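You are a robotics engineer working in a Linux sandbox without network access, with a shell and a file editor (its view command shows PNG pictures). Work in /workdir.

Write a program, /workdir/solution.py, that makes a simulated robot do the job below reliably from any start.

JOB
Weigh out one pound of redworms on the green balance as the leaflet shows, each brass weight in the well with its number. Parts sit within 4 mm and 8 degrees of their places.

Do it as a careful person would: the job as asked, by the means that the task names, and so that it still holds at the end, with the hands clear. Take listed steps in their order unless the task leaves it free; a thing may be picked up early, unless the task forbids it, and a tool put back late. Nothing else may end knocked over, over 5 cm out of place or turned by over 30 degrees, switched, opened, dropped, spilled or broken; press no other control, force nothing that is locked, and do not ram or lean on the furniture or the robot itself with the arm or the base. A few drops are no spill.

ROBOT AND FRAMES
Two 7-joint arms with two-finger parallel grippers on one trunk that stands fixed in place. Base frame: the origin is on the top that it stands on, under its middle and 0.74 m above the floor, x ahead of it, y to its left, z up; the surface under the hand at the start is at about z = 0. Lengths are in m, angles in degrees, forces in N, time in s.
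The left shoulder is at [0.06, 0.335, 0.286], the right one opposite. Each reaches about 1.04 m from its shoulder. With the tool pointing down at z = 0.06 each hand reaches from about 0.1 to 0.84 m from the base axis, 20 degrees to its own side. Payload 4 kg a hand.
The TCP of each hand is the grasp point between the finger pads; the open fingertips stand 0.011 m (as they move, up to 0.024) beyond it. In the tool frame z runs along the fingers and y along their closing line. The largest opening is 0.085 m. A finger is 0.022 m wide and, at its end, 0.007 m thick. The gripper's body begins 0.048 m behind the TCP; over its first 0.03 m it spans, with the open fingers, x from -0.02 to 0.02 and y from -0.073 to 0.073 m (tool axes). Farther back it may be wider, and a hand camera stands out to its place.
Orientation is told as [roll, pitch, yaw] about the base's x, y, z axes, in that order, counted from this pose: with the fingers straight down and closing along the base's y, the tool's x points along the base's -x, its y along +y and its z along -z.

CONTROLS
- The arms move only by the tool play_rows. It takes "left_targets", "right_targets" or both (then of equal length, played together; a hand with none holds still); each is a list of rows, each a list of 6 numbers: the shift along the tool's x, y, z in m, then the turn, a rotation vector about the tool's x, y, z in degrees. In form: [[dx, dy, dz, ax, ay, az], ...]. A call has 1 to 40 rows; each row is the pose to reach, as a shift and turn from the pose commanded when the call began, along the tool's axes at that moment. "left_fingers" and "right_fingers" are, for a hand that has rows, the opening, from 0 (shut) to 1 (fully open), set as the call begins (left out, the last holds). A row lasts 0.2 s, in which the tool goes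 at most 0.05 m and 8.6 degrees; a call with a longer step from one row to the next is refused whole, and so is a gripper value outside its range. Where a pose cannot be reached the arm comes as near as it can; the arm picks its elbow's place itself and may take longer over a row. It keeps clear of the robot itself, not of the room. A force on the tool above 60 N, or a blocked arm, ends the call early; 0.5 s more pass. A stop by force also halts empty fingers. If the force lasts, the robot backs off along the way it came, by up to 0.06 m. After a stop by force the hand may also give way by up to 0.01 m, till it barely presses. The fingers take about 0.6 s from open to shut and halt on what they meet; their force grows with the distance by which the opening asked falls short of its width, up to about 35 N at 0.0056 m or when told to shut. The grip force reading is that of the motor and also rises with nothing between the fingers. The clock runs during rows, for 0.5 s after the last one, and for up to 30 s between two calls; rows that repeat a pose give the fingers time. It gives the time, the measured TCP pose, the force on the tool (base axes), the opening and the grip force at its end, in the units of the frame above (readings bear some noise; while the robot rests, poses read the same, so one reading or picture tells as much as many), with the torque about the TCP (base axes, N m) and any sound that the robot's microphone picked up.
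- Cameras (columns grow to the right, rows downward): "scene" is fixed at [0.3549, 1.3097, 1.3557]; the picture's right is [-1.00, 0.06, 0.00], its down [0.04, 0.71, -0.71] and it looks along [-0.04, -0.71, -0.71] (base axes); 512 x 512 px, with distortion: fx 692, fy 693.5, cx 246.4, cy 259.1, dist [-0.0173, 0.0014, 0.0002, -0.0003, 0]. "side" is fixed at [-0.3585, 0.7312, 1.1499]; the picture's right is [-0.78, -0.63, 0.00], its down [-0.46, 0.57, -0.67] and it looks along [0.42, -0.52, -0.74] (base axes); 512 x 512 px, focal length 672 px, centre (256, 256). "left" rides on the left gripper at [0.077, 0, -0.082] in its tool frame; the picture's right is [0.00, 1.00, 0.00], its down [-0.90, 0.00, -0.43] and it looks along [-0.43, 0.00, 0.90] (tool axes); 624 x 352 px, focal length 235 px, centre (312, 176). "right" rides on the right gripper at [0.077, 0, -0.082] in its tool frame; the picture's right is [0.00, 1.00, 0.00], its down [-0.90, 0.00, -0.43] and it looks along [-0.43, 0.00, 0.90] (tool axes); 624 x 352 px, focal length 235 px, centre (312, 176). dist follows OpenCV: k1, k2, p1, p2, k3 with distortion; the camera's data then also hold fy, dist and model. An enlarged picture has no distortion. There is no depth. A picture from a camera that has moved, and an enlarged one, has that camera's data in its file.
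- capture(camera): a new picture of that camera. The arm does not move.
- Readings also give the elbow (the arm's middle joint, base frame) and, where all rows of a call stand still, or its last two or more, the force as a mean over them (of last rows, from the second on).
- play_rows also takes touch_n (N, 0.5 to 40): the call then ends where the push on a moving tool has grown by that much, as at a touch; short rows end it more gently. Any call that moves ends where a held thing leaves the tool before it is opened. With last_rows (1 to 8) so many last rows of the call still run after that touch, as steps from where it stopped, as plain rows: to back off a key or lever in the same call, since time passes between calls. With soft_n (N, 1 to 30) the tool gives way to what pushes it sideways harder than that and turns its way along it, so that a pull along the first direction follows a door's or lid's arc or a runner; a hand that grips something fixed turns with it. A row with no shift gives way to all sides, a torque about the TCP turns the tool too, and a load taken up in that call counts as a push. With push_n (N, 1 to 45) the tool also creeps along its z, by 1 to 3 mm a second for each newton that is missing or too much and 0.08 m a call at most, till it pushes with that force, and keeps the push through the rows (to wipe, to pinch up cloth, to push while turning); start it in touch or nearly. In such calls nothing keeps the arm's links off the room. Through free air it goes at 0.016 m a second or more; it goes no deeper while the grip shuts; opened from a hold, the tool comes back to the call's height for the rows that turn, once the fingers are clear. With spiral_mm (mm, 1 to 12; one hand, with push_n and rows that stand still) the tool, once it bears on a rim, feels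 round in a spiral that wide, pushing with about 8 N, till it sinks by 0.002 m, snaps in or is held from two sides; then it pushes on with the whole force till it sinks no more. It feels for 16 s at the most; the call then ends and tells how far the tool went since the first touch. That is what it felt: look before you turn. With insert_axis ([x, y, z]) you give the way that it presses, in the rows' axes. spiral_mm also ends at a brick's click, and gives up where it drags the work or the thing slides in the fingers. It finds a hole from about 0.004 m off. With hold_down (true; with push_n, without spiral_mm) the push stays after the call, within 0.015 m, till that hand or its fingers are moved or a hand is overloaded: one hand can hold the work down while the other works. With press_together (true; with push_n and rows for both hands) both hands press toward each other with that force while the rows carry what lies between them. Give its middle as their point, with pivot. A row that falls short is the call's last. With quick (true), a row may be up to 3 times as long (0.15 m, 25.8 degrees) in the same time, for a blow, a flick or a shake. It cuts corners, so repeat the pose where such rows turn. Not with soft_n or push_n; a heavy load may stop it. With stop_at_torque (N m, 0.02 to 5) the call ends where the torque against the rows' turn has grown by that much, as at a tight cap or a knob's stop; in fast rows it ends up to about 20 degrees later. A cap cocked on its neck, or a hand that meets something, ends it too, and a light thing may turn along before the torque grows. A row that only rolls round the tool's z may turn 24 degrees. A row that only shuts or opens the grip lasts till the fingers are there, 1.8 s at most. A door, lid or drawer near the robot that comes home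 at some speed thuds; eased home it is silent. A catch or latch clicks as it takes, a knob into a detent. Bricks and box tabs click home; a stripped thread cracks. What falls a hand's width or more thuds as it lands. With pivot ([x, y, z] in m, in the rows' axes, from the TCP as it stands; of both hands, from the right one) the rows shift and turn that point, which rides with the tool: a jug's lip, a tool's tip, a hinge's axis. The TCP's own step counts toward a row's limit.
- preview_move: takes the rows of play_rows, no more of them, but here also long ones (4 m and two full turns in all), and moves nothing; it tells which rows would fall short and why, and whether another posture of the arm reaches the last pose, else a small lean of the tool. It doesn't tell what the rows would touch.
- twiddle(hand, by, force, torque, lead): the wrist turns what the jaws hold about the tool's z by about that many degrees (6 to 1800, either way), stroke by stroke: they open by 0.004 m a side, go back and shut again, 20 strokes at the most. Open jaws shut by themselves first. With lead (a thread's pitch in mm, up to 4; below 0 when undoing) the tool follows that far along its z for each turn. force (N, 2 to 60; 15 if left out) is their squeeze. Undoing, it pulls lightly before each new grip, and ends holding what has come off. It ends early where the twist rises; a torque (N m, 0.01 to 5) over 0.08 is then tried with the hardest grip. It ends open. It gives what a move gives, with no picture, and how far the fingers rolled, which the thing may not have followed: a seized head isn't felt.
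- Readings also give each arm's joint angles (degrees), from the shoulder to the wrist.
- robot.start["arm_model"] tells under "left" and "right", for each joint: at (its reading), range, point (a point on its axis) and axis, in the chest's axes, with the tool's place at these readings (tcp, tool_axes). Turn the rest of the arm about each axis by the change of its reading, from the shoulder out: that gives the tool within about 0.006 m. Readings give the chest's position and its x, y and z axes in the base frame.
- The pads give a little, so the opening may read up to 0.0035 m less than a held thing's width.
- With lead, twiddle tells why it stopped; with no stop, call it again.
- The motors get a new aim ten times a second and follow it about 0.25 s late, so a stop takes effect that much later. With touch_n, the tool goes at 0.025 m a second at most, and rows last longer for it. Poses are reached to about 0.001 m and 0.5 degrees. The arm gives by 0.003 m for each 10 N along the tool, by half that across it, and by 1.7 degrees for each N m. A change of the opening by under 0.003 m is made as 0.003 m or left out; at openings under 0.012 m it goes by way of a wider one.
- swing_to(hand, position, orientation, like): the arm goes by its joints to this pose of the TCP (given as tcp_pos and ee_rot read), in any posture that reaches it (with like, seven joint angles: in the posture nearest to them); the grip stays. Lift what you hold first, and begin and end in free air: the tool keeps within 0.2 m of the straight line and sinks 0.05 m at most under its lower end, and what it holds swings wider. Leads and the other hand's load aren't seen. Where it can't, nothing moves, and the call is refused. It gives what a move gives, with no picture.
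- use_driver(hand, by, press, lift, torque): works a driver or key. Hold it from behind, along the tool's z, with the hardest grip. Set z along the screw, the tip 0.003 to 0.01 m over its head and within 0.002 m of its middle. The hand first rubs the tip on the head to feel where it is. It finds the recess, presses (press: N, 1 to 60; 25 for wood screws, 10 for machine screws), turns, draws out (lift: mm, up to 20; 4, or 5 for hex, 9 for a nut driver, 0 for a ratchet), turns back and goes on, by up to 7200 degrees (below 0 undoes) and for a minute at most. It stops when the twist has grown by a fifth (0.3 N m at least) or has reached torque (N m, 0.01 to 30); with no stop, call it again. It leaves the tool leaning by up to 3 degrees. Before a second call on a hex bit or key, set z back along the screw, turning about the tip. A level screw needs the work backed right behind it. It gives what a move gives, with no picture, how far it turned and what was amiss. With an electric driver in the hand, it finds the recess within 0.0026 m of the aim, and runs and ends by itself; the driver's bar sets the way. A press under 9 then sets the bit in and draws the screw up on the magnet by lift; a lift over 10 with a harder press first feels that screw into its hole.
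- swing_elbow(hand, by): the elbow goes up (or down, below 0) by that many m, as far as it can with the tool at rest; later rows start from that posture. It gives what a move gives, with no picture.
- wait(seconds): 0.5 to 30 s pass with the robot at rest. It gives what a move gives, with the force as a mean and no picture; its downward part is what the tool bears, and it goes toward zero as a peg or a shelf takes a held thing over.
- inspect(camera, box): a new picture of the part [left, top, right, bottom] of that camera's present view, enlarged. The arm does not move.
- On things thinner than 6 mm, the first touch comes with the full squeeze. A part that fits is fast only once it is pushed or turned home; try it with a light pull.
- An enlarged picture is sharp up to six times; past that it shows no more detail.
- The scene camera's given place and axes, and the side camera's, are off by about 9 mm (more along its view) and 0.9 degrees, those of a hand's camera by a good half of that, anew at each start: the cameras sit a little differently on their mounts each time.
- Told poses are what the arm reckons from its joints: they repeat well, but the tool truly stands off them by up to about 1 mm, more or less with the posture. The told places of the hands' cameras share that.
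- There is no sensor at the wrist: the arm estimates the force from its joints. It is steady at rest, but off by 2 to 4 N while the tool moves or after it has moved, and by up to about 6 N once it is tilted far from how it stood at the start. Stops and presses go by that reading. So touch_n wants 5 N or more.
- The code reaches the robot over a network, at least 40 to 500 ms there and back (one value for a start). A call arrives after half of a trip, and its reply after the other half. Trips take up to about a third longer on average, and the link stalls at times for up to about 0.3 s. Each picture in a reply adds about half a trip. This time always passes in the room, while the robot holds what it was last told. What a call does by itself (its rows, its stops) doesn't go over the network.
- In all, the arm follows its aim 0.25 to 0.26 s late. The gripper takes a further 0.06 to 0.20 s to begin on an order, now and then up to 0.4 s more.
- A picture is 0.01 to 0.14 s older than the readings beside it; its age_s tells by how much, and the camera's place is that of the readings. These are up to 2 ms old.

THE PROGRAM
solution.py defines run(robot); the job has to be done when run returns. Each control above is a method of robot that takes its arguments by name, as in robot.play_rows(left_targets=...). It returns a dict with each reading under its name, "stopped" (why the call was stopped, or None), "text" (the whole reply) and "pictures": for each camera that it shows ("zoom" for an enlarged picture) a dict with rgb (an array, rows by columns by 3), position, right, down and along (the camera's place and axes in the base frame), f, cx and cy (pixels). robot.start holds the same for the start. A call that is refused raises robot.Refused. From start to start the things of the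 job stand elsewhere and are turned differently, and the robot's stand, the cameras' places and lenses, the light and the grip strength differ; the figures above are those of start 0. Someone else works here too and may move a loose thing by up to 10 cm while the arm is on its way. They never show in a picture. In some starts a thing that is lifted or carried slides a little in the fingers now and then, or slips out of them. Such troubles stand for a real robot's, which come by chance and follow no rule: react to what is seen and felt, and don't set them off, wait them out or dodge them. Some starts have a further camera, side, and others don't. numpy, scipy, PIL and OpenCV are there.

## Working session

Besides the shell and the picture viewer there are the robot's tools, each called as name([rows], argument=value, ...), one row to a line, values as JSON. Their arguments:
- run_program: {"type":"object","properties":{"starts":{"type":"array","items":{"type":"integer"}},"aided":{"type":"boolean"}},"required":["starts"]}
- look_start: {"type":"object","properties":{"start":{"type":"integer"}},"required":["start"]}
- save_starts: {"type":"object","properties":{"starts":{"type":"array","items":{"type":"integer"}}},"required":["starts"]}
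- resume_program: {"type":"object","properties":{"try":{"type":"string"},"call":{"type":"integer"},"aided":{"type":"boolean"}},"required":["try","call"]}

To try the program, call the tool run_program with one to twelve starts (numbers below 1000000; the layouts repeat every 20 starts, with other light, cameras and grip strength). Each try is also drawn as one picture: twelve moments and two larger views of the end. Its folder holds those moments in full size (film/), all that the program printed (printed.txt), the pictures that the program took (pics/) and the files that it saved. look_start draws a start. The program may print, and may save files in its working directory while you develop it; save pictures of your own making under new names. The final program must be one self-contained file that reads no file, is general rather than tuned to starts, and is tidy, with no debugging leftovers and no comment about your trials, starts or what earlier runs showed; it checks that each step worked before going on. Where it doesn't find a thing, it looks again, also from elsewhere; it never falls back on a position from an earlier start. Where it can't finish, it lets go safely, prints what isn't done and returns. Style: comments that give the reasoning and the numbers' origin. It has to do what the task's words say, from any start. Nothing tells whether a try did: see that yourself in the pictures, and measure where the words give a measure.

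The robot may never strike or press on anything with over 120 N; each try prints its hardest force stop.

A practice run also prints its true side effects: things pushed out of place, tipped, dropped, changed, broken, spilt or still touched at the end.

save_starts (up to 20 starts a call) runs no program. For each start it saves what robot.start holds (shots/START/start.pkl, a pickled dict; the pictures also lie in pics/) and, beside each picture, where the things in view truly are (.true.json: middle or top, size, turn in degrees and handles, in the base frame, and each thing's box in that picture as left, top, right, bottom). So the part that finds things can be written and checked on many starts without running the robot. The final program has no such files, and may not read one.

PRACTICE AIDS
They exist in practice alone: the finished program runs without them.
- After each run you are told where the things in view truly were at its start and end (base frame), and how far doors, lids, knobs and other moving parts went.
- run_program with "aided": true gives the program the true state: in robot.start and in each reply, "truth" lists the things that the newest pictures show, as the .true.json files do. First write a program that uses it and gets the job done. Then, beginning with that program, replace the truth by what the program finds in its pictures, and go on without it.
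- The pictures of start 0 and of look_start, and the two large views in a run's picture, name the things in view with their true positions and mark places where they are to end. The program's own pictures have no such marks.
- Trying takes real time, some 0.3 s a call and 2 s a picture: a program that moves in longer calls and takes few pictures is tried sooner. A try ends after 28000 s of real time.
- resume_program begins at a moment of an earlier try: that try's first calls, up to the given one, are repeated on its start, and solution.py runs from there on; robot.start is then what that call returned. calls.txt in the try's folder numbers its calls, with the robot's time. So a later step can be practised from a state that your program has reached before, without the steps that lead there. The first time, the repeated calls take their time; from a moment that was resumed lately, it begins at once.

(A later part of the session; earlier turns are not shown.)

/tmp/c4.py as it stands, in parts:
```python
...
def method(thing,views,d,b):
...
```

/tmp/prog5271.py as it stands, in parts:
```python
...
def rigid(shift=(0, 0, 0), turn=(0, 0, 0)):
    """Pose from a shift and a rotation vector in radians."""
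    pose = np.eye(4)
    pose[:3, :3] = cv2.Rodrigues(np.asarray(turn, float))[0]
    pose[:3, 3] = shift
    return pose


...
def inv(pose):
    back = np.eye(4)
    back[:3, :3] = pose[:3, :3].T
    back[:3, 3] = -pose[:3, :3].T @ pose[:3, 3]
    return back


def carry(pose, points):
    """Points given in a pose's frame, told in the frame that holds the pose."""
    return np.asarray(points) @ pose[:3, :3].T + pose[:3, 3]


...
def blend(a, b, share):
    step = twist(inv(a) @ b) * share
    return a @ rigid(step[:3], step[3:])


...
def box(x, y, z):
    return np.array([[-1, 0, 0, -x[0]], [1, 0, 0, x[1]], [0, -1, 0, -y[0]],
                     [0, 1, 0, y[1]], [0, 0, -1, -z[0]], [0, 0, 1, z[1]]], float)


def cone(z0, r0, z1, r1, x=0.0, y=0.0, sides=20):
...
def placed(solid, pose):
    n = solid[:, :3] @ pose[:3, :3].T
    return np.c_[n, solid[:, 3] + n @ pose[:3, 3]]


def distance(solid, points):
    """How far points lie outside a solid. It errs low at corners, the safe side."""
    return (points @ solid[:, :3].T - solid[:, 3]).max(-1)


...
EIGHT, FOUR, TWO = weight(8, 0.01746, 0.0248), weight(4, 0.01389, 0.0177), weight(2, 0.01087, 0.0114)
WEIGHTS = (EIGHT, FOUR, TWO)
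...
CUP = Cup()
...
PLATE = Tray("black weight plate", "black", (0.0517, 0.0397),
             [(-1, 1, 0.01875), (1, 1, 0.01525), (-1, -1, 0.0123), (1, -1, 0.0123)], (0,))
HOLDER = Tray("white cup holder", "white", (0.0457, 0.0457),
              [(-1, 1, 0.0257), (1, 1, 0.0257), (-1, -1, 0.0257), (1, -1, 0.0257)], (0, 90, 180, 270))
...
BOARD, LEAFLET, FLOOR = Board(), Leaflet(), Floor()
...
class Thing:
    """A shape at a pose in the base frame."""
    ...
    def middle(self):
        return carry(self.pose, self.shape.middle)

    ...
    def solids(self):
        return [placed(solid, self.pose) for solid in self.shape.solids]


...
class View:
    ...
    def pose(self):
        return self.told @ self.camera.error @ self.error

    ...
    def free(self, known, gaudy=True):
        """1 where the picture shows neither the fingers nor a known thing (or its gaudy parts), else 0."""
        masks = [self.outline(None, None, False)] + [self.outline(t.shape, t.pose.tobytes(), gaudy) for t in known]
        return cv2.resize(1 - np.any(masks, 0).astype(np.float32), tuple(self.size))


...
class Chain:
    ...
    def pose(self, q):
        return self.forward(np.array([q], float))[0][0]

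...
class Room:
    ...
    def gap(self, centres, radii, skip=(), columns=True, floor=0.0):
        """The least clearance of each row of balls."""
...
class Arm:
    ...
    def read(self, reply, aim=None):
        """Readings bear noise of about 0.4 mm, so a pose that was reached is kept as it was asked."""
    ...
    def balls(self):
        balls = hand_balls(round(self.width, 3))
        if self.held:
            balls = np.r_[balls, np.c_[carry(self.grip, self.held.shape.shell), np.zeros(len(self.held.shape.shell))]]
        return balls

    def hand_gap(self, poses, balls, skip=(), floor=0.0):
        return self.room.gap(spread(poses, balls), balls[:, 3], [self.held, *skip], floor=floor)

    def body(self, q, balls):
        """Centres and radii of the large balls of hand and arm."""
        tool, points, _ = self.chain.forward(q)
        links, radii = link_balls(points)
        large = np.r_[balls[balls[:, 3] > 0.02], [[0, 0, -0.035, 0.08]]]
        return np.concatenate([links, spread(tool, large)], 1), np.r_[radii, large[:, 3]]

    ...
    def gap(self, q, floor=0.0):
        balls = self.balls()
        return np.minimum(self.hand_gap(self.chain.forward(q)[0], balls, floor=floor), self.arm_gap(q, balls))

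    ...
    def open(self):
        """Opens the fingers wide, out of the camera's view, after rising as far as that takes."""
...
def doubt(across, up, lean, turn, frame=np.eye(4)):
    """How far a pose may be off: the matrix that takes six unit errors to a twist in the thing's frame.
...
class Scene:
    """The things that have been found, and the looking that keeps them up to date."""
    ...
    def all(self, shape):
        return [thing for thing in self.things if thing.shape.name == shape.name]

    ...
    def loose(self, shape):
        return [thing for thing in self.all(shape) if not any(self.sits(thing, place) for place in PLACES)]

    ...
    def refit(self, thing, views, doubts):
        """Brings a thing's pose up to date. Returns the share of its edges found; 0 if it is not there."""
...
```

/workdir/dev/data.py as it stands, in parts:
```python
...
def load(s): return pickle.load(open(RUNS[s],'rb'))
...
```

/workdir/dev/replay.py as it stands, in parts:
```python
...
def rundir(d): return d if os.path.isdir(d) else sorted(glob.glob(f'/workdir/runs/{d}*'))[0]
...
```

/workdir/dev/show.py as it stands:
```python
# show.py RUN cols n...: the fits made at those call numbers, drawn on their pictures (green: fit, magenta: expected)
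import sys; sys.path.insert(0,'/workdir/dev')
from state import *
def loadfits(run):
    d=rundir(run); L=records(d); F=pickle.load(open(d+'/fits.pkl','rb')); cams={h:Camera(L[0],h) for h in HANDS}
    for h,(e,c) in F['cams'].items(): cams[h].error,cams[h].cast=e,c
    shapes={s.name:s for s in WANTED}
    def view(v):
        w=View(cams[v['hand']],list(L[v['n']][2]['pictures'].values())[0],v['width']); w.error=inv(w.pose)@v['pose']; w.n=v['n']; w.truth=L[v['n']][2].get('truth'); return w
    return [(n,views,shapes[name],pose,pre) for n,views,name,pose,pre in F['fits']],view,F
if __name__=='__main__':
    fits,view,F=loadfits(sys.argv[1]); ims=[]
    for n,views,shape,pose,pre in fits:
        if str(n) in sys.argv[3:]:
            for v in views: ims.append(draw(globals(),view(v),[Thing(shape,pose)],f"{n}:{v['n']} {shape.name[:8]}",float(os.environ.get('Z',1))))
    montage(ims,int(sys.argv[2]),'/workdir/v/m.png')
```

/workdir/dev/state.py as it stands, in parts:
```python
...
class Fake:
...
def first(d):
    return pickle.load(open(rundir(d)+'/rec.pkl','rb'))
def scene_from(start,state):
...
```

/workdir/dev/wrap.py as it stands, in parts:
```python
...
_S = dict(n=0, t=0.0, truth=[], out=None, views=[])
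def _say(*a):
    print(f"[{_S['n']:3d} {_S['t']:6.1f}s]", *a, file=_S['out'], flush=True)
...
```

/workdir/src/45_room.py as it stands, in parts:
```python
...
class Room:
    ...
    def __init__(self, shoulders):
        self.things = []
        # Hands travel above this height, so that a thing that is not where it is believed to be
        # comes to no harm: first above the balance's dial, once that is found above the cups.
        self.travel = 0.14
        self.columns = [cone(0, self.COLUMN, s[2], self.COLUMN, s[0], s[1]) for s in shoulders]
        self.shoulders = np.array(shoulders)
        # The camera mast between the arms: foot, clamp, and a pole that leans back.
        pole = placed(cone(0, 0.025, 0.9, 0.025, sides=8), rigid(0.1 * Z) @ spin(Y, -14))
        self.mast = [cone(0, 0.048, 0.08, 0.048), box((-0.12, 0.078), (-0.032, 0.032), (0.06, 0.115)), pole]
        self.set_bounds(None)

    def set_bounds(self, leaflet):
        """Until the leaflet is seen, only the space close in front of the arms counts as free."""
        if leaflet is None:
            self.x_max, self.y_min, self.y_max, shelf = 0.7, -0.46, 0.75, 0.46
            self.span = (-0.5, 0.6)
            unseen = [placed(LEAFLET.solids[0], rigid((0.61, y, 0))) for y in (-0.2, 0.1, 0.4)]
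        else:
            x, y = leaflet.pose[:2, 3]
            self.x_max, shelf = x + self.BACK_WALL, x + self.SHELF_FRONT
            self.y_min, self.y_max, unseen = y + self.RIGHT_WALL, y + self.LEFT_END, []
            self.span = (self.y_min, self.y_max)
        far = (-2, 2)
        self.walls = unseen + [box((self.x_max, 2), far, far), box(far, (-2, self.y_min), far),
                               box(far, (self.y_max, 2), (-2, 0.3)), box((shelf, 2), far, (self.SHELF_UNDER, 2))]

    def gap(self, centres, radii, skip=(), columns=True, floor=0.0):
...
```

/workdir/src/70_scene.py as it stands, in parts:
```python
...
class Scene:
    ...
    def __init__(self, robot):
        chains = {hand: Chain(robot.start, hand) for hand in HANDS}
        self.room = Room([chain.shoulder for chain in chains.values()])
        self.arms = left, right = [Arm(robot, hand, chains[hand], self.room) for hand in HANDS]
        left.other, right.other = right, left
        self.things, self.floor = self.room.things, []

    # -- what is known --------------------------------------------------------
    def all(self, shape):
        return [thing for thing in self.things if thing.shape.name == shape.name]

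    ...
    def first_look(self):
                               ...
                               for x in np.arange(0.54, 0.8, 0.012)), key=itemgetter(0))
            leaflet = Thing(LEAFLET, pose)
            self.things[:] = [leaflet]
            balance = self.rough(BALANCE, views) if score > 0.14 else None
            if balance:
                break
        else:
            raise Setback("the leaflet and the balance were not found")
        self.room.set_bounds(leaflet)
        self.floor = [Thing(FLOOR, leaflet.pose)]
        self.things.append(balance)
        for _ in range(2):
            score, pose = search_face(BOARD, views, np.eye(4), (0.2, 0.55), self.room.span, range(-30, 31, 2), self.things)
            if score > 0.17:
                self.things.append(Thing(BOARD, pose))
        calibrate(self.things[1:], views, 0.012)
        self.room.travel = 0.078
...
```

```bash
cd /workdir; for f in runs/00[89]*/diag.txt; do if grep -q -E "did not close|stopped short|could not be lifted|nowhere to set|in the way" $f; then echo "=== $f"; grep -B7 -A9 -E "SETBACK.*(did not close|stopped short|could not be lifted|nowhere to set|in the way)" $f | cut -c1-215; fi; done | head -170
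```

```text
=== runs/008_start4/diag.txt
[138  435.6s] refit ok  0.90 white cup at(255.6,196.1,110.6) tilt 0.1 yaw 103.4 moved(-2.3,-1.4,6.8) 0.3deg views [138] | err(-1.4,1.1,0.6) true tilt 0 yaw 13.0
[141  445.6s] PLAN (4s) left 2 oz weig at(423.2,487.2,23.7) tilt 0.0 yaw 0.0 cost 0.41 hold lean 0 z 42 w 16 open 30 final True goal(383.0,259.6,88.3)
[143  452.1s] refit ok  0.83 2 oz weig at(423.1,487.6,23.8) tilt 0.2 yaw -0.0 moved(-0.1,0.4,0.1) 0.2deg views [143] | err(0.1,0.6,-0.2) true tilt 0 yaw -29.0
[144  455.4s]    rows left 5 {'left_fingers': 0.351} tcp (423.3,487.5,120.5) F [-0.9, -1.6, -0.8] w 0.0304 g 0.1
[145  458.9s]    rows left 6 {'touch_n': 7} tcp (422.4,487.4,51.0) F [-1.4, -1.5, 0.6] w 0.0304 g 0.1
[146  460.8s]    rows left 5 {'left_fingers': 0.0} tcp (422.3,487.3,51.0) F [-1.4, -1.5, 0.8] w 0.0 g 24.8
[147  462.9s]    rows left 5 {'left_fingers': 0.351} tcp (422.3,487.3,50.9) F [-1.4, -1.5, 0.8] w 0.03 g 0.1
[147  462.9s] SETBACK the fingers did not close on the 2 oz weight as they should ['2 oz weight'] @ ['carry_out', 'take']
[148  465.3s]    rows left 5 {} tcp (422.2,487.3,91.8) F [-0.5, -0.1, -0.3] w 0.03 g 0.1
[149  467.6s]    rows left 5 {'left_fingers': 1.0} tcp (422.1,487.3,91.4) F [-0.5, -0.1, -0.1] w 0.0852 g 0.0
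[160  504.7s] identify 0.79 2 oz weig at(432.5,398.6,23.6) tilt 0.2 yaw -0.0 views [158, 160] | err(0.5,-0.4,-0.4) true tilt 0 yaw -24.0
[160  504.7s] PLAN (0s) left 2 oz weig at(432.6,398.6,23.7) tilt 0.0 yaw -0.0 cost 0.34 hold lean 0 z 42 w 16 open 30 final True goal(383.0,259.6,88.3)
[162  510.5s] refit ok  0.76 2 oz weig at(432.4,398.4,23.8) tilt 0.1 yaw -0.0 moved(-0.2,-0.3,0.1) 0.1deg views [162] | err(0.4,-0.6,-0.2) true tilt 0 yaw -24.0
[163  514.7s]    rows left 5 {'left_fingers': 0.351} tcp (432.2,399.0,120.5) F [1.3, -0.9, -1.4] w 0.0295 g 0.1
[164  518.3s]    rows left 6 {'touch_n': 7} tcp (431.7,397.8,50.3) F [-0.7, -0.3, -0.3] w 0.0295 g 0.0
[165  520.4s]    rows left 5 {'left_fingers': 0.0} tcp (431.5,397.8,50.1) F [-0.9, 0.7, -0.6] w 0.0161 g 34.6
[166  523.4s]    rows left 11 {} tcp (432.8,397.6,135.6) F [-0.6, -0.2, -1.6] w 0.0161 g 34.9
=== runs/009_start12/diag.txt
[320  980.8s] refit ok  0.90 cup of re at(334.9,-7.2,129.0) tilt 0.4 yaw 129.5 moved(-0.4,0.4,-0.3) 0.4deg views [320] | err(0.9,-0.2,2.0) true tilt 0 yaw -53.0
[320  980.8s] PLAN (1s) right cup of re at(282.7,-254.1,42.6) tilt 0.0 yaw 0.0 cost 0.79 hold lean 15 z 59 w 55 open 69 final True goal(294.8,41.5,95.7)
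[323  987.7s] refit ok  0.87 cup of re at(283.3,-253.5,43.1) tilt 0.4 yaw 0.9 moved(0.6,0.6,0.5) 1.0deg views [323] | err(1.3,-0.5,2.1) true tilt 0 yaw 96.0
[324  990.9s]    rows right 5 {'right_fingers': 0.812} tcp (300.2,-249.5,135.0) F [0.6, 1.8, -0.3] w 0.0691 g 0.0
[325  994.6s]    rows right 6 {'touch_n': 7} tcp (281.0,-253.2,69.2) F [0.1, 0.7, 0.1] w 0.0691 g 0.1
[326  997.1s]    rows right 5 {'right_fingers': 0.0} tcp (280.8,-253.3,69.2) F [-0.3, 0.8, -0.6] w 0.0 g 22.7
[327  999.6s]    rows right 5 {'right_fingers': 0.812} tcp (280.8,-253.3,69.2) F [-0.3, 1.1, -0.4] w 0.0691 g 0.0
[327  999.6s] SETBACK the fingers did not close on the cup of redworms as they should ['cup of redworms'] @ ['carry_out', 'take']
[328 1002.7s]    rows right 8 {} tcp (295.3,-249.5,126.7) F [-0.1, 2.2, -0.6] w 0.0691 g 0.0
[329 1004.8s]    rows right 5 {'right_fingers': 1.0} tcp (295.3,-249.5,126.7) F [0.0, 2.3, -0.6] w 0.0851 g 0.1
[340 1037.1s] identify 0.93 cup of re at(310.7,-337.6,43.3) tilt 0.4 yaw 0.0 views [338, 340] | err(0.7,-0.6,2.3) true tilt 0 yaw 87.0
[340 1037.1s] PLAN (1s) right cup of re at(310.7,-337.9,42.6) tilt 0.0 yaw -0.0 cost 0.94 hold lean 15 z 59 w 55 open 69 final True goal(294.8,41.5,95.7)
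[342 1049.1s] refit ok  0.87 cup of re at(310.4,-337.3,42.5) tilt 0.3 yaw -1.6 moved(-0.3,0.6,-0.1) 1.7deg views [342] | err(0.4,-0.3,1.5) true tilt 0 yaw 87.0
[343 1052.0s]    rows right 5 {'right_fingers': 0.812} tcp (323.3,-350.1,135.6) F [1.6, 1.2, -0.7] w 0.0691 g 0.0
[344 1055.7s]    rows right 6 {'touch_n': 7} tcp (309.5,-338.5,68.1) F [1.9, 0.6, -0.1] w 0.0691 g 0.0
[345 1057.9s]    rows right 5 {'right_fingers': 0.0} tcp (309.6,-338.5,68.3) F [2.4, 0.3, 0.1] w 0.0547 g 29.0
[346 1061.1s]    rows right 11 {} tcp (322.7,-351.6,151.0) F [1.5, 0.6, -2.2] w 0.0547 g 27.9
=== runs/009_start2/diag.txt
[159  499.8s] refit ok  0.83 2 oz weig at(321.4,47.3,102.7) tilt 0.8 yaw -34.0 moved(0.3,0.2,-0.9) 0.8deg views [159] | err(0.4,0.3,-1.3) true tilt 0 yaw 80.0
[159  499.8s] PLAN (0s) left 2 oz weig at(247.1,448.1,23.7) tilt 0.0 yaw -0.0 cost 0.68 hold lean 15 z 42 w 16 open 30 final True goal(268.1,82.8,88.9)
[162  506.3s] refit ok  0.88 2 oz weig at(246.9,448.3,23.7) tilt 0.4 yaw 0.0 moved(-0.2,0.2,0.0) 0.4deg views [162] | err(-0.1,-0.7,-0.3) true tilt 0 yaw -37.0
[163  509.2s]    rows left 5 {'left_fingers': 0.351} tcp (266.2,459.1,118.9) F [-0.5, -0.3, -0.7] w 0.0295 g 0.1
[164  512.8s]    rows left 6 {'touch_n': 7} tcp (249.9,450.9,51.6) F [-0.4, -1.7, -2.0] w 0.03 g 0.1
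[165  514.9s]    rows left 5 {'left_fingers': 0.0} tcp (249.8,450.9,51.8) F [-0.3, -1.7, -2.0] w 0.0 g 18.7
[166  516.9s]    rows left 5 {'left_fingers': 0.351} tcp (249.9,450.9,51.8) F [-0.2, -1.6, -2.0] w 0.03 g 0.2
[166  516.9s] SETBACK the fingers did not close on the 2 oz weight as they should ['2 oz weight'] @ ['carry_out', 'take']
[167  519.0s]    rows left 5 {} tcp (258.9,456.4,90.7) F [-0.3, -0.7, -1.4] w 0.03 g 0.0
[168  521.3s]    rows left 5 {'left_fingers': 1.0} tcp (258.8,456.4,90.4) F [-0.4, -1.0, -1.8] w 0.0853 g 0.1
[180  557.9s] identify 0.76 2 oz weig at(248.9,387.6,23.0) tilt 0.6 yaw -0.0 views [178, 180] | err(-0.1,-0.4,-1.0) true tilt 0 yaw -60.0
[180  557.9s] PLAN (0s) left 2 oz weig at(249.0,387.7,23.7) tilt 0.0 yaw 0.0 cost 0.80 hold lean 15 z 42 w 16 open 30 final True goal(268.1,82.8,88.9)
[182  564.2s] refit ok  0.86 2 oz weig at(248.9,387.6,23.9) tilt 0.5 yaw -0.5 moved(-0.1,-0.0,0.2) 0.7deg views [182] | err(-0.1,-0.4,-0.1) true tilt 0 yaw -60.0
[183  567.0s]    rows left 5 {'left_fingers': 0.351} tcp (270.3,393.1,119.0) F [-0.2, -0.4, -1.0] w 0.0295 g 0.1
[184  570.5s]    rows left 7 {'touch_n': 7} tcp (252.3,389.8,51.6) F [0.4, 0.7, -0.8] w 0.0295 g 0.0
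[185  572.6s]    rows left 5 {'left_fingers': 0.0} tcp (252.2,389.9,51.6) F [0.3, 0.0, -1.6] w 0.016 g 22.7
[186  575.5s]    rows left 11 {} tcp (270.1,393.9,134.8) F [0.4, 0.2, -2.6] w 0.016 g 22.7
--
[287  800.0s] PLAN (1s) right cup of re at(287.0,-239.0,42.6) tilt 0.0 yaw 0.0 cost 0.78 hold lean 15 z 59 w 55 open 69 final True goal(497.4,5.4,96.0)
[289  804.0s] refit ok  0.86 cup of re at(287.3,-238.7,43.1) tilt 0.3 yaw -0.0 moved(0.4,0.3,0.5) 0.3deg views [289] | err(1.3,0.3,2.1) true tilt 0 yaw -68.0
[290  806.4s]    rows right 5 {'right_fingers': 0.812} tcp (302.7,-230.0,135.6) F [-0.7, 1.8, 0.2] w 0.0692 g 0.0
[291  809.9s]    rows right 7 {'touch_n': 7} tcp (286.9,-240.1,67.8) F [-0.9, -0.4, 1.7] w 0.0692 g 0.1
[292  812.0s]    rows right 5 {'right_fingers': 0.0} tcp (286.7,-240.3,68.2) F [-0.4, -0.4, 1.2] w 0.0547 g 22.4
[293  813.6s] STOPPED play_rows stopped in row 6 (right hand): the held thing left the tool; the commanded pose is now the measured one
[293  813.6s]    rows right 11 {} tcp (293.7,-235.8,111.5) F [-0.2, 0.4, -0.5] w 0.0284 g 2.6
[293  813.6s] SETBACK the cup of redworms could not be lifted ['cup of redworms'] @ ['carry_out', 'take']
[294  815.9s]    rows right 8 {} tcp (294.0,-235.5,169.2) F [-0.8, 0.0, -1.6] w 0.0 g 17.4
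[295  818.2s]    rows right 5 {'right_fingers': 1.0} tcp (293.9,-235.5,168.9) F [-0.8, 0.0, -1.6] w 0.0853 g 0.0
[306  846.9s] identify 0.88 cup of re at(289.0,-238.6,43.6) tilt 0.4 yaw 0.0 views [304, 306] | err(1.0,0.4,2.6) true tilt 0 yaw -69.0
[306  846.9s] PLAN (0s) right cup of re at(289.2,-238.5,42.6) tilt 0.0 yaw 0.0 cost 0.79 hold lean 15 z 59 w 55 open 69 final True goal(497.4,5.4,96.0)
[308  850.5s] refit ok  0.84 cup of re at(289.4,-238.2,43.1) tilt 0.4 yaw -0.0 moved(0.2,0.3,0.5) 0.4deg views [308] | err(1.4,0.8,2.1) true tilt 0 yaw -69.0
[309  852.9s]    rows right 5 {'right_fingers': 0.812} tcp (304.5,-229.1,135.6) F [-0.2, 0.3, 1.8] w 0.0692 g 0.0
[310  856.4s]    rows right 7 {'touch_n': 7} tcp (289.1,-240.0,68.1) F [0.0, -0.6, 1.4] w 0.0692 g 0.1
[311  858.5s]    rows right 5 {'right_fingers': 0.0} tcp (289.0,-239.8,68.4) F [-0.7, -0.5, 0.8] w 0.0545 g 23.2
[312  861.4s]    rows right 11 {} tcp (304.8,-231.0,151.6) F [-0.8, 0.7, -2.4] w 0.0545 g 22.8
=== runs/009_start6/diag.txt
[295  815.3s] refit ok  0.89 white cup at(446.4,20.5,111.2) tilt 0.2 yaw 157.1 moved(0.1,-0.1,-0.0) 0.1deg views [295] | err(-0.6,0.5,1.2) true tilt 0 yaw 157.0
[296  815.3s] refit ok  0.80 cup of re at(403.9,2.9,128.7) tilt 0.5 yaw 157.1 moved(-0.4,-0.6,-1.0) 0.5deg views [296] | err(-1.1,0.9,1.7) true tilt 0 yaw -13.0
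[296  815.3s] PLAN (6s) right cup of re at(158.7,-197.9,33.6) tilt 0.0 yaw 0.0 cost 1.32 hold lean 15 z 59 w 55 open 69 final True goal(488.3,37.6,96.3)
[300  829.0s] refit ok  0.79 cup of re at(158.3,-198.4,33.4) tilt 0.3 yaw 0.1 moved(-0.5,-0.4,-0.2) 0.3deg views [300] | err(0.3,-0.4,1.4) true tilt 0 yaw 77.0
[301  831.6s]    rows right 5 {'right_fingers': 0.812} tcp (167.5,-181.7,126.6) F [0.7, -0.6, -0.7] w 0.0692 g 0.1
[302  834.6s] STOPPED play_rows stopped in row 5 (right hand): the force on the tool changed by as much as was asked; the commanded pose now lies on the row's line, as far along as the tool got
[302  834.6s]    rows right 6 {'touch_n': 7} tcp (161.7,-193.7,82.6) F [0.5, -0.3, 2.5] w 0.0695 g 0.7
[302  834.6s] SETBACK the hand was stopped short of the cup of redworms ['cup of redworms'] @ ['carry_out', 'take']
[303  836.5s]    rows right 4 {} tcp (166.7,-186.0,110.8) F [0.2, -0.6, -1.1] w 0.0692 g 0.1
[304  838.4s]    rows right 5 {'right_fingers': 1.0} tcp (166.7,-185.9,110.6) F [0.3, -0.7, -1.1] w 0.0851 g 0.2
[315  866.7s] identify 0.87 cup of re at(144.2,-144.4,34.3) tilt 0.4 yaw -0.0 views [313, 315] | err(0.2,0.6,2.3) true tilt 0 yaw 77.0
[315  866.7s] PLAN (6s) right cup of re at(144.4,-144.3,33.6) tilt 0.0 yaw 0.0 cost 1.03 hold lean 15 z 59 w 55 open 69 final True goal(488.3,37.6,96.3)
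[317  877.0s] refit ok  0.82 cup of re at(144.4,-144.3,34.2) tilt 0.4 yaw 0.1 moved(0.0,-0.0,0.6) 0.4deg views [317] | err(0.4,0.7,2.2) true tilt 0 yaw 77.0
[318  879.7s]    rows right 5 {'right_fingers': 0.812} tcp (148.5,-126.6,126.1) F [-0.3, 0.3, -0.5] w 0.0692 g 0.0
[319  883.2s]    rows right 6 {'touch_n': 7} tcp (144.7,-144.9,59.1) F [0.7, -0.2, -0.5] w 0.0692 g 0.1
[320  885.3s]    rows right 5 {'right_fingers': 0.0} tcp (144.7,-144.9,59.7) F [0.2, 0.4, -0.5] w 0.0553 g 34.1
[321  888.2s]    rows right 11 {} tcp (149.2,-127.0,142.1) F [0.0, -0.2, -2.1] w 0.0553 g 33.9
--
[343  936.1s]    rows right 7 {'touch_n': 7} tcp (279.4,-493.7,40.1) F [0.8, 0.8, -0.1] w 0.0652 g 0.1
[344  938.0s]    rows right 5 {'right_fingers': 0.0} tcp (279.3,-493.8,40.4) F [1.2, 0.5, 0.1] w 0.0524 g 33.6
[345  940.9s]    rows right 11 {} tcp (295.7,-509.1,121.8) F [1.1, 0.8, -1.9] w 0.0524 g 33.6
[346  940.9s] refit ok  0.79 cup of re at(291.7,-511.4,107.6) tilt 86.9 yaw 96.6 moved(0.8,-0.2,0.7) 0.7deg views [346] | err(-0.3,-1.4,0.6) true tilt 87 yaw 177.0
[346  940.9s] gauge slid (0.0,0.6,-0.8) [-0.2  0.6  0.1] lag (0.1,0.8,-0.5)
[350  955.0s] refit ok  0.83 cup of re at(463.9,-21.3,213.7) tilt 1.1 yaw -53.1 moved(0.9,-1.0,3.8) 0.9deg views [350] | err(-1.1,-0.3,0.7) true tilt 1 yaw 47.0
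[350  955.0s] gauge slid (-3.4,-0.5,-2.2) [ 0.4  0.4 -0.7] lag (0.3,-0.4,-1.2)
[350  955.0s] SETBACK there is nowhere to set the cup of redworms down ['cup of redworms'] @ ['carry_out', 'put']
[351  957.5s]    rows right 2 {} tcp (469.4,-34.3,222.7) F [1.2, 0.9, -2.3] w 0.0517 g 32.3
[352  963.0s] STOPPED play_rows stopped in row 11 (right hand): the force on the tool changed by as much as was asked; the commanded pose now lies on the row's line, as far along as the tool got
[352  963.0s]    rows right 18 {'touch_n': 7} tcp (469.4,-34.4,115.5) F [0.3, 0.7, 0.3] w 0.0517 g 32.1
[353  965.0s]    rows right 5 {'right_fingers': 0.691} tcp (469.6,-34.5,115.2) F [0.9, 0.7, -1.1] w 0.0597 g 0.0
[354  967.5s]    rows right 9 {} tcp (495.0,-97.2,133.1) F [0.5, 1.7, -1.2] w 0.0597 g 0.1
[355  969.6s]    rows right 5 {'right_fingers': 1.0} tcp (494.7,-97.1,132.7) F [0.6, 1.7, -1.2] w 0.0851 g 0.1
[367 1014.1s] identify 0.55 cup of re at(455.2,-25.5,139.6) tilt 41.7 yaw 27.7 views [365, 367] | err(-9.8,-4.5,15.6) true tilt 0 yaw 47.0
[370 1030.2s] identify 0.87 cup of re at(465.5,-21.1,126.3) tilt 0.3 yaw -0.0 views [365, 367, 370] | err(0.5,-0.1,2.3) true tilt 0 yaw 47.0
[370 1030.2s] PLAN (1s) right cup of re at(465.5,-21.3,126.3) tilt 0.0 yaw -0.0 cost 1.18 hold lean 0 z 58 w 55 open 69 final True goal(463.7,-21.1,96.4)
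=== runs/009_start8/diag.txt
[137  450.3s] refit ok  0.92 white cup at(463.8,59.4,110.6) tilt 0.1 yaw 95.9 moved(-1.2,0.9,-0.8) 0.1deg views [137] | err(-0.2,1.4,0.6) true tilt 0 yaw -174.0
[139  456.1s] PLAN (3s) left 2 oz weig at(500.8,277.2,23.7) tilt 0.0 yaw -0.0 cost 0.47 hold lean 0 z 42 w 16 open 30 final True goal(330.3,13.0,91.5)
[141  461.1s] refit ok  0.80 2 oz weig at(500.7,278.0,23.8) tilt 0.3 yaw -0.0 moved(-0.2,0.9,0.1) 0.3deg views [141] | err(0.7,0.0,-0.2) true tilt 0 yaw -40.0
[142  463.5s]    rows left 5 {'left_fingers': 0.351} tcp (500.5,277.1,120.3) F [-0.3, 1.6, 1.0] w 0.0296 g 0.1
[143  466.9s]    rows left 7 {'touch_n': 7} tcp (500.6,279.4,51.4) F [-0.7, -1.2, 0.9] w 0.0296 g 0.1
[144  468.9s]    rows left 5 {'left_fingers': 0.0} tcp (500.7,279.4,51.4) F [-0.7, -1.2, 0.9] w 0.0 g 30.7
[145  470.9s]    rows left 5 {'left_fingers': 0.351} tcp (500.7,279.4,51.3) F [-0.7, -1.2, 1.0] w 0.03 g 0.0
[145  470.9s] SETBACK the fingers did not close on the 2 oz weight as they should ['2 oz weight'] @ ['carry_out', 'take']
[146  473.5s]    rows left 6 {} tcp (501.1,279.2,91.4) F [-2.5, -0.5, 0.0] w 0.03 g 0.0
[147  475.5s]    rows left 5 {'left_fingers': 1.0} tcp (501.2,279.8,91.3) F [-2.5, 0.5, -0.4] w 0.0851 g 0.1
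[158  508.1s] identify 0.81 2 oz weig at(443.4,349.2,24.8) tilt 0.6 yaw -0.0 views [156, 158] | err(0.4,-0.8,0.8) true tilt 0 yaw -29.0
[158  508.1s] PLAN (0s) left 2 oz weig at(443.5,349.3,23.7) tilt 0.0 yaw -0.0 cost 0.34 hold lean 0 z 42 w 16 open 30 final True goal(330.3,13.0,91.5)
[160  512.3s] refit ok  0.78 2 oz weig at(443.4,349.1,24.0) tilt 0.6 yaw -0.0 moved(-0.2,-0.2,0.3) 0.6deg views [160] | err(0.4,-0.9,0.0) true tilt 0 yaw -29.0
[161  514.6s]    rows left 5 {'left_fingers': 0.351} tcp (443.7,349.5,120.7) F [-0.3, -0.2, 1.0] w 0.03 g 0.0
[162  518.0s]    rows left 7 {'touch_n': 7} tcp (441.5,348.9,51.0) F [-1.3, 0.0, 0.1] w 0.03 g 0.0
[163  520.0s]    rows left 5 {'left_fingers': 0.0} tcp (441.6,348.9,51.3) F [-1.6, -0.6, 0.6] w 0.0159 g 37.8
[164  522.9s]    rows left 11 {} tcp (441.3,349.1,136.5) F [0.6, 1.7, -0.7] w 0.0159 g 38.1
--
[321  834.7s]    rows right 6 {'touch_n': 7} tcp (490.2,93.1,169.4) F [1.7, 2.5, -3.4] w 0.0548 g 36.8
[322  834.7s] refit ok  0.83 cup of re at(492.6,94.6,141.9) tilt 0.5 yaw -174.1 moved(1.2,-0.2,-0.6) 0.5deg views [322] | err(2.6,1.6,-0.1) true tilt 0 yaw -126.0
[322  834.7s] gauge slid (-1.0,-0.3,0.8) [ 0.3 -0.5  0. ] lag (-1.0,0.3,-0.2)
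[323  834.7s] refit ok  0.90 white cup at(463.5,59.6,110.6) tilt 0.2 yaw 95.9 moved(-0.2,-0.0,0.5) 0.2deg views [323] | err(-0.5,1.6,0.6) true tilt 0 yaw -174.0
[324  838.1s]    rows right 7 {'touch_n': 10} tcp (491.2,93.7,155.8) F [1.4, 3.5, 3.4] w 0.0548 g 37.4
[325  839.5s]    rows right 4 {} tcp (489.9,92.9,166.2) F [2.1, 1.1, -2.2] w 0.0548 g 37.1
[326  840.3s]    rows right 1 {'touch_n': 7} tcp (489.0,93.4,166.6) F [2.4, 1.0, -1.9] w 0.0548 g 36.9
[326  840.3s] SETBACK something is in the way of the cup of redworms ['white cup holder'] @ ['carry_out', 'put', 'lower']
[327  841.3s]    rows right 2 {} tcp (489.0,92.9,182.0) F [0.9, -0.4, -1.9] w 0.0548 g 37.2
[331  854.7s] STOPPED play_rows stopped in row 9 (right hand): the force on the tool changed by as much as was asked; the commanded pose now lies on the row's line, as far along as the tool got
[331  854.7s]    rows right 9 {'touch_n': 7} tcp (459.7,-213.3,68.7) F [1.1, 1.6, -2.1] w 0.0548 g 36.5
[332  856.7s]    rows right 5 {'right_fingers': 0.727} tcp (459.7,-213.2,68.7) F [1.0, 1.5, -1.0] w 0.0614 g 0.0
[333  859.3s]    rows right 9 {} tcp (467.8,-197.3,136.7) F [1.2, -0.6, -2.4] w 0.0614 g 0.0
[334  861.1s]    rows right 5 {'right_fingers': 1.0} tcp (467.7,-197.8,136.6) F [0.6, -0.8, -2.4] w 0.0851 g 0.1
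[352  924.8s] identify 0.86 white cup at(464.1,57.6,111.2) tilt 0.1 yaw 5.9 views [347, 352] | err(0.1,-0.4,1.2) true tilt 0 yaw -174.0
[360  947.4s] identify 0.88 cup of re at(460.3,-211.3,43.1) tilt 0.1 yaw -0.0 views [358, 360] | err(1.3,0.7,2.1) true tilt 0 yaw 109.0
[366  975.1s] identify 0.41 cup of re at(439.3,38.9,123.0) tilt 25.0 yaw -102.8 views [364, 366] | err(4.3,15.9,-4.0) true tilt 0 yaw 146.0
```

```bash
cd /workdir; cat > /tmp/s1.py <<'E'
import sys; sys.path.insert(0,'/workdir/dev')
from state import *
import json
for n in range(20):
    st=pickle.load(open(f'shots/{n}/start.pkl','rb')); sc=Scene(Fake(st)); out=[]
    for a in sc.arms:
        c,r=a.body(a.q[None],a.balls()); c=c[0]
        w=[(distance(s,c)-r).min() for s in sc.room.walls]
        out.append(f"{a.name[0]} tcp {a.pose[:3,3].round(2)} gap {a.gap(a.q[None])[0]*1e3:5.0f} hand {a.hand_gap(a.pose[None],a.balls())[0]*1e3:4.0f} leaf {min(w[:3])*1e3:4.0f} ymin {(c[:,1]-r).min():.2f} shelf {w[-1]*1e3:4.0f} zmax {(c[:,2]+r).max():.2f}")
    T=[t for f in glob.glob(f'shots/{n}/pics/*.true.json') for t in (lambda j: j if isinstance(j,list) else j.get('things',[]))(json.load(open(f)))]
    lf=[t for t in T if 'leaf' in t['name']]
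    print(n,' | '.join(out), lf[0]['centre'] if lf else '')
E
OMP_NUM_THREADS=1 python3 /tmp/s1.py; cut -c1-200 runs/009_start18/diag.txt | head -30
```

```text
0 l tcp [0.43 0.16 0.27] gap    25 hand   30 leaf  142 ymin 0.08 shelf   25 zmax 0.76 | r tcp [ 0.46 -0.28  0.33] gap   -98 hand   30 leaf  147 ymin -0.56 shelf  -29 zmax 0.72 [0.68, 0.02, 0.133]
1 l tcp [0.42 0.19 0.31] gap    -6 hand   30 leaf  175 ymin 0.11 shelf   -6 zmax 0.77 | r tcp [ 0.5  -0.34  0.24] gap   -17 hand   30 leaf   71 ymin -0.48 shelf   30 zmax 0.75 [0.631, 0.074, 0.133]
2 l tcp [0.43 0.15 0.29] gap    16 hand   30 leaf  150 ymin 0.07 shelf   16 zmax 0.76 | r tcp [ 0.49 -0.24  0.26] gap   -60 hand   30 leaf   89 ymin -0.52 shelf   33 zmax 0.71 [0.68, 0.07, 0.133]
3 l tcp [0.54 0.04 0.33] gap   -22 hand   30 leaf   75 ymin -0.04 shelf  -22 zmax 0.70 | r tcp [ 0.49 -0.37  0.25] gap    19 hand   18 leaf   87 ymin -0.45 shelf   32 zmax 0.74 [0.681, -0.068, 0.133]
4 l tcp [0.22 0.64 0.31] gap    30 hand   30 leaf  347 ymin 0.28 shelf  175 zmax 0.78 | r tcp [ 0.37 -0.04  0.31] gap    22 hand   30 leaf  213 ymin -0.38 shelf   22 zmax 0.76 
5 l tcp [0.37 0.44 0.34] gap    23 hand   30 leaf  228 ymin 0.26 shelf   23 zmax 0.78 | r tcp [0.38 0.   0.35] gap    19 hand   30 leaf  231 ymin -0.37 shelf   19 zmax 0.76 
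6 l tcp [0.42 0.18 0.27] gap    28 hand   30 leaf  148 ymin 0.10 shelf   28 zmax 0.76 | r tcp [ 0.47 -0.28  0.33] gap   -97 hand   30 leaf  140 ymin -0.56 shelf  -21 zmax 0.72 
7 l tcp [0.44 0.14 0.34] gap   -36 hand   30 leaf  173 ymin 0.06 shelf  -36 zmax 0.76 | r tcp [ 0.48 -0.26  0.26] gap   -87 hand   30 leaf   97 ymin -0.55 shelf   37 zmax 0.71 [0.68, 0.02, 0.133]
8 l tcp [0.49 0.24 0.26] gap    29 hand   30 leaf   86 ymin 0.16 shelf   29 zmax 0.75 | r tcp [ 0.42 -0.18  0.34] gap   -28 hand   30 leaf  187 ymin -0.44 shelf  -28 zmax 0.77 [0.68, 0.02, 0.133]
9 l tcp [0.54 0.09 0.29] gap    13 hand   30 leaf   63 ymin 0.01 shelf   13 zmax 0.71 | r tcp [ 0.46 -0.29  0.26] gap  -141 hand   30 leaf  114 ymin -0.60 shelf   47 zmax 0.68 [0.63, -0.03, 0.133]
10 l tcp [0.43 0.17 0.3 ] gap     3 hand   30 leaf  161 ymin 0.09 shelf    3 zmax 0.75 | r tcp [ 0.49 -0.24  0.29] gap   -11 hand   30 leaf  103 ymin -0.47 shelf   10 zmax 0.74 [0.627, 0.083, 0.133]
11 l tcp [0.44 0.15 0.3 ] gap     5 hand   30 leaf  154 ymin 0.07 shelf    5 zmax 0.76 | r tcp [ 0.48 -0.25  0.32] gap   -82 hand   30 leaf  126 ymin -0.54 shelf  -17 zmax 0.71 [0.68, 0.02, 0.133]
12 l tcp [0.45 0.1  0.27] gap    24 hand   30 leaf  129 ymin 0.02 shelf   24 zmax 0.75 | r tcp [ 0.46 -0.28  0.27] gap  -131 hand   30 leaf  114 ymin -0.59 shelf   36 zmax 0.68 [0.679, -0.013, 0.133]
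13 l tcp [0.41 0.21 0.35] gap   -13 hand   27 leaf  203 ymin 0.13 shelf  -13 zmax 0.78 | r tcp [ 0.5  -0.21  0.28] gap   -21 hand   30 leaf   90 ymin -0.48 shelf   15 zmax 0.73 [0.68, 0.07, 0.133]
14 l tcp [0.5  0.23 0.25] gap    30 hand   30 leaf   79 ymin 0.15 shelf   39 zmax 0.69 | r tcp [ 0.43 -0.17  0.35] gap   -30 hand   30 leaf  185 ymin -0.43 shelf  -30 zmax 0.76 [0.63, 0.07, 0.133]
15 l tcp [0.45 0.08 0.32] gap   -18 hand   30 leaf  151 ymin 0.00 shelf  -18 zmax 0.75 | r tcp [ 0.48 -0.26  0.34] gap   -82 hand   30 leaf  137 ymin -0.54 shelf  -35 zmax 0.71 [0.63, 0.02, 0.133]
16 l tcp [0.26 0.62 0.31] gap    30 hand   30 leaf  314 ymin 0.28 shelf  138 zmax 0.78 | r tcp [ 0.45 -0.08  0.28] gap    19 hand   30 leaf  129 ymin -0.36 shelf   19 zmax 0.74 [0.682, 0.114, 0.133]
17 l tcp [0.39 0.25 0.32] gap     9 hand   30 leaf  208 ymin 0.17 shelf    9 zmax 0.72 | r tcp [ 0.54 -0.09  0.25] gap    28 hand   30 leaf   43 ymin -0.39 shelf   28 zmax 0.70 [0.68, 0.12, 0.133]
18 l tcp [ 0.38 -0.01  0.36] gap    21 hand   30 leaf  234 ymin -0.09 shelf   21 zmax 0.75 | r tcp [ 0.43 -0.34  0.31] gap  -171 hand   30 leaf  166 ymin -0.63 shelf   -7 zmax 0.69 [0.63, -0.03, 0.133]
19 l tcp [0.34 0.72 0.29] gap   -17 hand  -17 leaf  231 ymin 0.30 shelf   56 zmax 0.74 | r tcp [ 0.45 -0.09  0.33] gap   -28 hand   30 leaf  156 ymin -0.38 shelf  -28 zmax 0.75 [0.68, 0.12, 0.133]
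[  1    5.2s]    rows right 19 {} tcp (427.8,-185.1,312.1) F [1.1, -0.1, 0.6] w 0.0852 g 0.0
[  2   11.0s]    rows right 12 {} tcp (492.2,-121.1,312.1) F [-0.3, 0.6, -1.2] w 0.0852 g 0.1
[  3   18.3s]    rows right 19 {} tcp (598.3,-120.4,206.3) F [-0.2, 0.1, -1.3] w 0.0852 g 0.0
[  3   18.3s] SETBACK no room to park the right arm [] @ ['first_look', 'survey', 'park']
[  4   23.4s]    rows right 7 {} tcp (598.0,-120.7,256.9) F [-0.1, -0.9, -0.5] w 0.0852 g 0.1
```

```bash
cd /workdir; cat > /tmp/g2.py <<'E'
# collects gauge sequences (lift, hover, low) with truth
import sys; sys.path.insert(0,'/workdir/dev')
from show import *
import re
def sequences(run):
    fits,view,F=loadfits(run); st=first(run); diag=open(rundir(run)+'/diag.txt').read().split('\n')
    G=[int(l[1:4]) for l in diag if 'gauge slid' in l]; byn={}
    for f in fits: byn.setdefault(f[0],f)
    plans=[s['n'] for s in F['states']]+[10**6]; out=[]
    for s,end in zip(F['states'],plans[1:]):
        g=[n for n in G if s['n']<n<=end and n in byn][:3]
        if len(g)==3 and g[2]+1 in byn and isinstance(byn[g[2]+1][2],Tray) and byn[g[0]][2].round:
            out.append(dict(run=run,state=s,start=st,shape=byn[g[0]][2],views=[view(byn[n][1][0]) for n in g],pre=byn[g[0]][4],tray=Thing(*byn[g[2]+1][2:4]),ns=g))
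    return out
KEY={CUP:'redwo',EIGHT:'eight',FOUR:'four ',TWO:'two o',PLATE:'black',HOLDER:'white'}
def true_of(truth,thing):
    return min([t for t in truth if t['name'].startswith(KEY[thing.shape])],key=lambda t:np.linalg.norm(t['centre']-thing.middle))
def evaluate(seq,method):
    sc=scene_from(seq['start'],seq['state']); v0=seq['views'][0]; shape=seq['shape']
    thing=min(sc.loose(shape),key=lambda t:np.linalg.norm(t.middle-carry(seq['pre'],shape.middle)))
    grip=inv(v0.tool)@seq['pre']; tray=sc.all(seq['tray'].shape)[0]; tray.pose=seq['tray'].pose
    for v in seq['views']: thing.pose=v.tool@grip; grip=method(sc,thing,v,grip)
    thing.pose=v.tool@grip; tt=true_of(v.truth,thing); e=thing.pose[:3,3]-tt['centre']-(tray.middle-true_of(v.truth,tray)['centre'])
    c=v.tool[:2,0]/np.linalg.norm(v.tool[:2,0])
    return np.array([e[:2]@c,e[:2]@[-c[1],c[0]],e[2]+shape.middle[2]])*1e3,tt['tilt']
def current(sc,thing,v,grip,gain=1,d=((0.002,0.0007),0.002,(1,4),2)):
    sc.refit(thing,[v],doubt(*d,inv(grip))); new=inv(v.tool)@thing.pose
    return blend(grip,new,gain)
def all_seqs(shapes): return [s for run in sorted(glob.glob('runs/00[89]_start*')) for s in sequences(run) if s['shape'] in shapes]
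def report(S,M):
    for name,m in M.items():
        R=[evaluate(s,m) for s in S]; E=np.array([r[0] for r in R if r[1]<=1]); h=np.hypot(E[:,0],E[:,1])
        print(f'{name:12s} n {len(E)} mean {E.mean(0).round(2)} sd {E.std(0).round(2)} worst {np.sort(h)[-6:].round(1)}',flush=True)
if __name__=='__main__':
    globals()['_say']=lambda *a:None
    Scene.refit.__closure__
    import state; 
    S=all_seqs([CUP] if sys.argv[1]=='red' else WEIGHTS)
    report(S,{'none':lambda sc,t,v,g:g,'current':current,'half':lambda *a:current(*a,gain=.5),'tight':lambda *a:current(*a,d=((.0007,.0004),.001,(.5,1.5),1)),'tight half':lambda *a:current(*a,gain=.5,d=((.0007,.0004),.001,(.5,1.5),1))})
E
sed -i "s/^def _say(\*a):/def _say(*a):\n    if _S['out'] is None: return/" dev/wrap.py
(OMP_NUM_THREADS=1 python3 /tmp/g2.py red > /tmp/o1.txt 2>&1 &  OMP_NUM_THREADS=1 python3 /tmp/g2.py brass > /tmp/o2.txt 2>&1; wait); cat /tmp/o1.txt /tmp/o2.txt
```

```text
Traceback (most recent call last):
  File "/tmp/g2.py", line 38, in <module>
    S=all_seqs([CUP] if sys.argv[1]=='red' else WEIGHTS)
  File "/tmp/g2.py", line 29, in all_seqs
    def all_seqs(shapes): return [s for run in sorted(glob.glob('runs/00[89]_start*')) for s in sequences(run) if s['shape'] in shapes]
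                                                                                                ~~~~~~~~~^^^^^
  File "/tmp/g2.py", line 9, in sequences
    plans=[s['n'] for s in F['states']]+[10**6]; out=[]
                           ~^^^^^^^^^^
KeyError: 'states'
Traceback (most recent call last):
  File "/tmp/g2.py", line 38, in <module>
    S=all_seqs([CUP] if sys.argv[1]=='red' else WEIGHTS)
  File "/tmp/g2.py", line 29, in all_seqs
    def all_seqs(shapes): return [s for run in sorted(glob.glob('runs/00[89]_start*')) for s in sequences(run) if s['shape'] in shapes]
                                                                                                ~~~~~~~~~^^^^^
  File "/tmp/g2.py", line 9, in sequences
    plans=[s['n'] for s in F['states']]+[10**6]; out=[]
                           ~^^^^^^^^^^
KeyError: 'states'
```

```bash
cd /workdir; sed -i 's/runs\/00\[89\]_start/runs\/009_start/' /tmp/g2.py; sed -i "s/    plans=\[s\['n'\] for s in F\['states'\]\]/    if not F['states']: return []\n    plans=[s['n'] for s in F['states']]/" /tmp/g2.py
(OMP_NUM_THREADS=1 python3 /tmp/g2.py red > /tmp/o1.txt 2>&1 &  OMP_NUM_THREADS=1 python3 /tmp/g2.py brass > /tmp/o2.txt 2>&1; wait); cat /tmp/o1.txt /tmp/o2.txt
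```

```text
none         n 36 mean [0.56 0.08 1.25] sd [0.65 0.64 0.86] worst [1.4 1.4 1.5 1.8 1.9 2.2]
current      n 36 mean [ 0.09 -0.07  0.88] sd [0.99 0.36 0.89] worst [1.2 1.3 1.4 1.6 1.7 3.7]
half         n 36 mean [ 0.07 -0.02  0.79] sd [0.7  0.41 0.52] worst [1.  1.1 1.2 1.5 1.6 1.6]
tight        n 36 mean [ 0.13 -0.02  0.86] sd [0.87 0.44 0.75] worst [1.2 1.3 1.4 2.  2.1 2.2]
tight half   n 36 mean [ 0.19 -0.02  0.83] sd [0.7  0.43 0.51] worst [1.1 1.1 1.2 1.4 1.7 1.7]
none         n 38 mean [-0.37 -0.11  0.03] sd [0.69 0.55 1.22] worst [1.5 1.5 1.6 1.6 1.8 2.1]
current      n 38 mean [-0.01 -0.15  0.58] sd [0.48 0.38 0.66] worst [0.9 1.  1.  1.1 1.1 1.3]
half         n 38 mean [-0.14 -0.13  0.42] sd [0.49 0.39 0.51] worst [0.9 1.  1.  1.  1.1 1.3]
tight        n 38 mean [-0.08 -0.13  0.41] sd [0.51 0.39 0.41] worst [1.  1.  1.  1.1 1.1 1.4]
tight half   n 38 mean [-0.18 -0.12  0.33] sd [0.51 0.4  0.52] worst [1.  1.1 1.1 1.1 1.2 1.3]
```

```bash
cd /workdir; cp -r src /tmp/src009; python3 - <<'E'
import re
def sub(f,a,b,n=1):
    s=open(f).read(); assert s.count(a)==n,(f,a,s.count(a)); open(f,'w').write(s.replace(a,b))
# room bounds
sub('src/45_room.py','''        self.mast = [cone(0, 0.048, 0.08, 0.048), box((-0.12, 0.078), (-0.032, 0.032), (0.06, 0.115)), pole]
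        self.set_bounds(None)

    def set_bounds(self, leaflet):
        """Until the leaflet is seen, only the space close in front of the arms counts as free."""
        if leaflet is None:
            self.x_max, self.y_min, self.y_max, shelf = 0.7, -0.46, 0.75, 0.46
            self.span = (-0.5, 0.6)
            unseen = [placed(LEAFLET.solids[0], rigid((0.61, y, 0))) for y in (-0.2, 0.1, 0.4)]
        else:
            x, y = leaflet.pose[:2, 3]
            self.x_max, shelf = x + self.BACK_WALL, x + self.SHELF_FRONT
            self.y_min, self.y_max, unseen = y + self.RIGHT_WALL, y + self.LEFT_END, []
            self.span = (self.y_min, self.y_max)
        far = (-2, 2)
        self.walls = unseen + [box((self.x_max, 2), far, far), box(far, (-2, self.y_min), far),
                               box(far, (self.y_max, 2), (-2, 0.3)), box((shelf, 2), far, (self.SHELF_UNDER, 2))]
''','''        self.mast = [cone(0, 0.048, 0.08, 0.048), box((-0.12, 0.078), (-0.032, 0.032), (0.06, 0.115)), pole]

    def set_bounds(self, x, y_min, y_max):
        """x: that of the leaflet."""
        self.x_max, self.y_min, self.y_max, far = x + self.BACK_WALL, y_min, y_max, (-2, 2)
        self.walls = [box((self.x_max, 2), far, far), box(far, (-2, y_min), far), box(far, (y_max, 2), (-2, 0.3)),
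                      box((x + self.SHELF_FRONT, 2), far, (self.SHELF_UNDER, 2))]

    def assume_bounds(self, rightmost):
        """Until the leaflet is seen, only the space close round the arms counts as free."""
        self.set_bounds(0.62, min(-0.46, rightmost), 0.75)
        self.walls += [placed(LEAFLET.solids[0], rigid((0.61, y, 0))) for y in (-0.2, 0.1, 0.4)]

    def learn_bounds(self, leaflet):
        x, y = leaflet.pose[:2, 3]
        self.set_bounds(x, y + self.RIGHT_WALL, y + self.LEFT_END)
''')
sub('src/70_scene.py','''        self.things, self.floor = self.room.things, []
''','''        self.things, self.floor = self.room.things, []
        # The wall is beyond the right arm as it stands. The balls are 3 cm stouter than the elbow itself.
        centres, radii = right.body(right.q[None], right.balls())
        self.room.assume_bounds((centres[0, :, 1] - radii).min() - 0.02)
''')
sub('src/70_scene.py','self.room.set_bounds(leaflet)','self.room.learn_bounds(leaflet)')
E
grep -n "span" src/*.py | grep -v "spans\|def search_round\|identify_round"
```

```text
src/50_arm.py:172:            span = np.abs(q - self.q) * [1, 1, 1, 1, 1, 1, 0.4]
src/50_arm.py:176:            stops = np.linspace(self.q, q, 2 + int(span.max() / 70))[1:]
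src/65_search.py:77:    """Poses within span of middle whose outlines cover most of the colour, the best first.
src/65_search.py:82:    steps = np.arange(-span, span + cell, 1.5 * cell)
src/65_search.py:126:    ranked = [thing for _, thing in search_round(shapes, views, middle, known, span)]
src/70_scene.py:138:            score, pose = search_face(BOARD, views, np.eye(4), (0.2, 0.55), self.room.span, range(-30, 31, 2), self.things)
src/70_scene.py:167:        score, pose = max((search_face(shape, views, rigid(z * Z), xs, self.room.span, turns,
src/70_scene.py:183:            good = (np.abs(points[:, 1] - np.mean(self.room.span)) < 0.7) & (points[:, 0] < self.room.x_max)
src/70_scene.py:197:            share, span = 0, 0.01 + 0.45 * guess.shape.radius
src/70_scene.py:199:                close += self.close_views(guess, slants, span + 0.008, close) if share < 0.65 else []
src/75_plan.py:106:    points = np.array([(x, y, 0) for x in np.arange(0.2, 0.56, 0.02) for y in np.arange(*scene.room.span, 0.02)])
```

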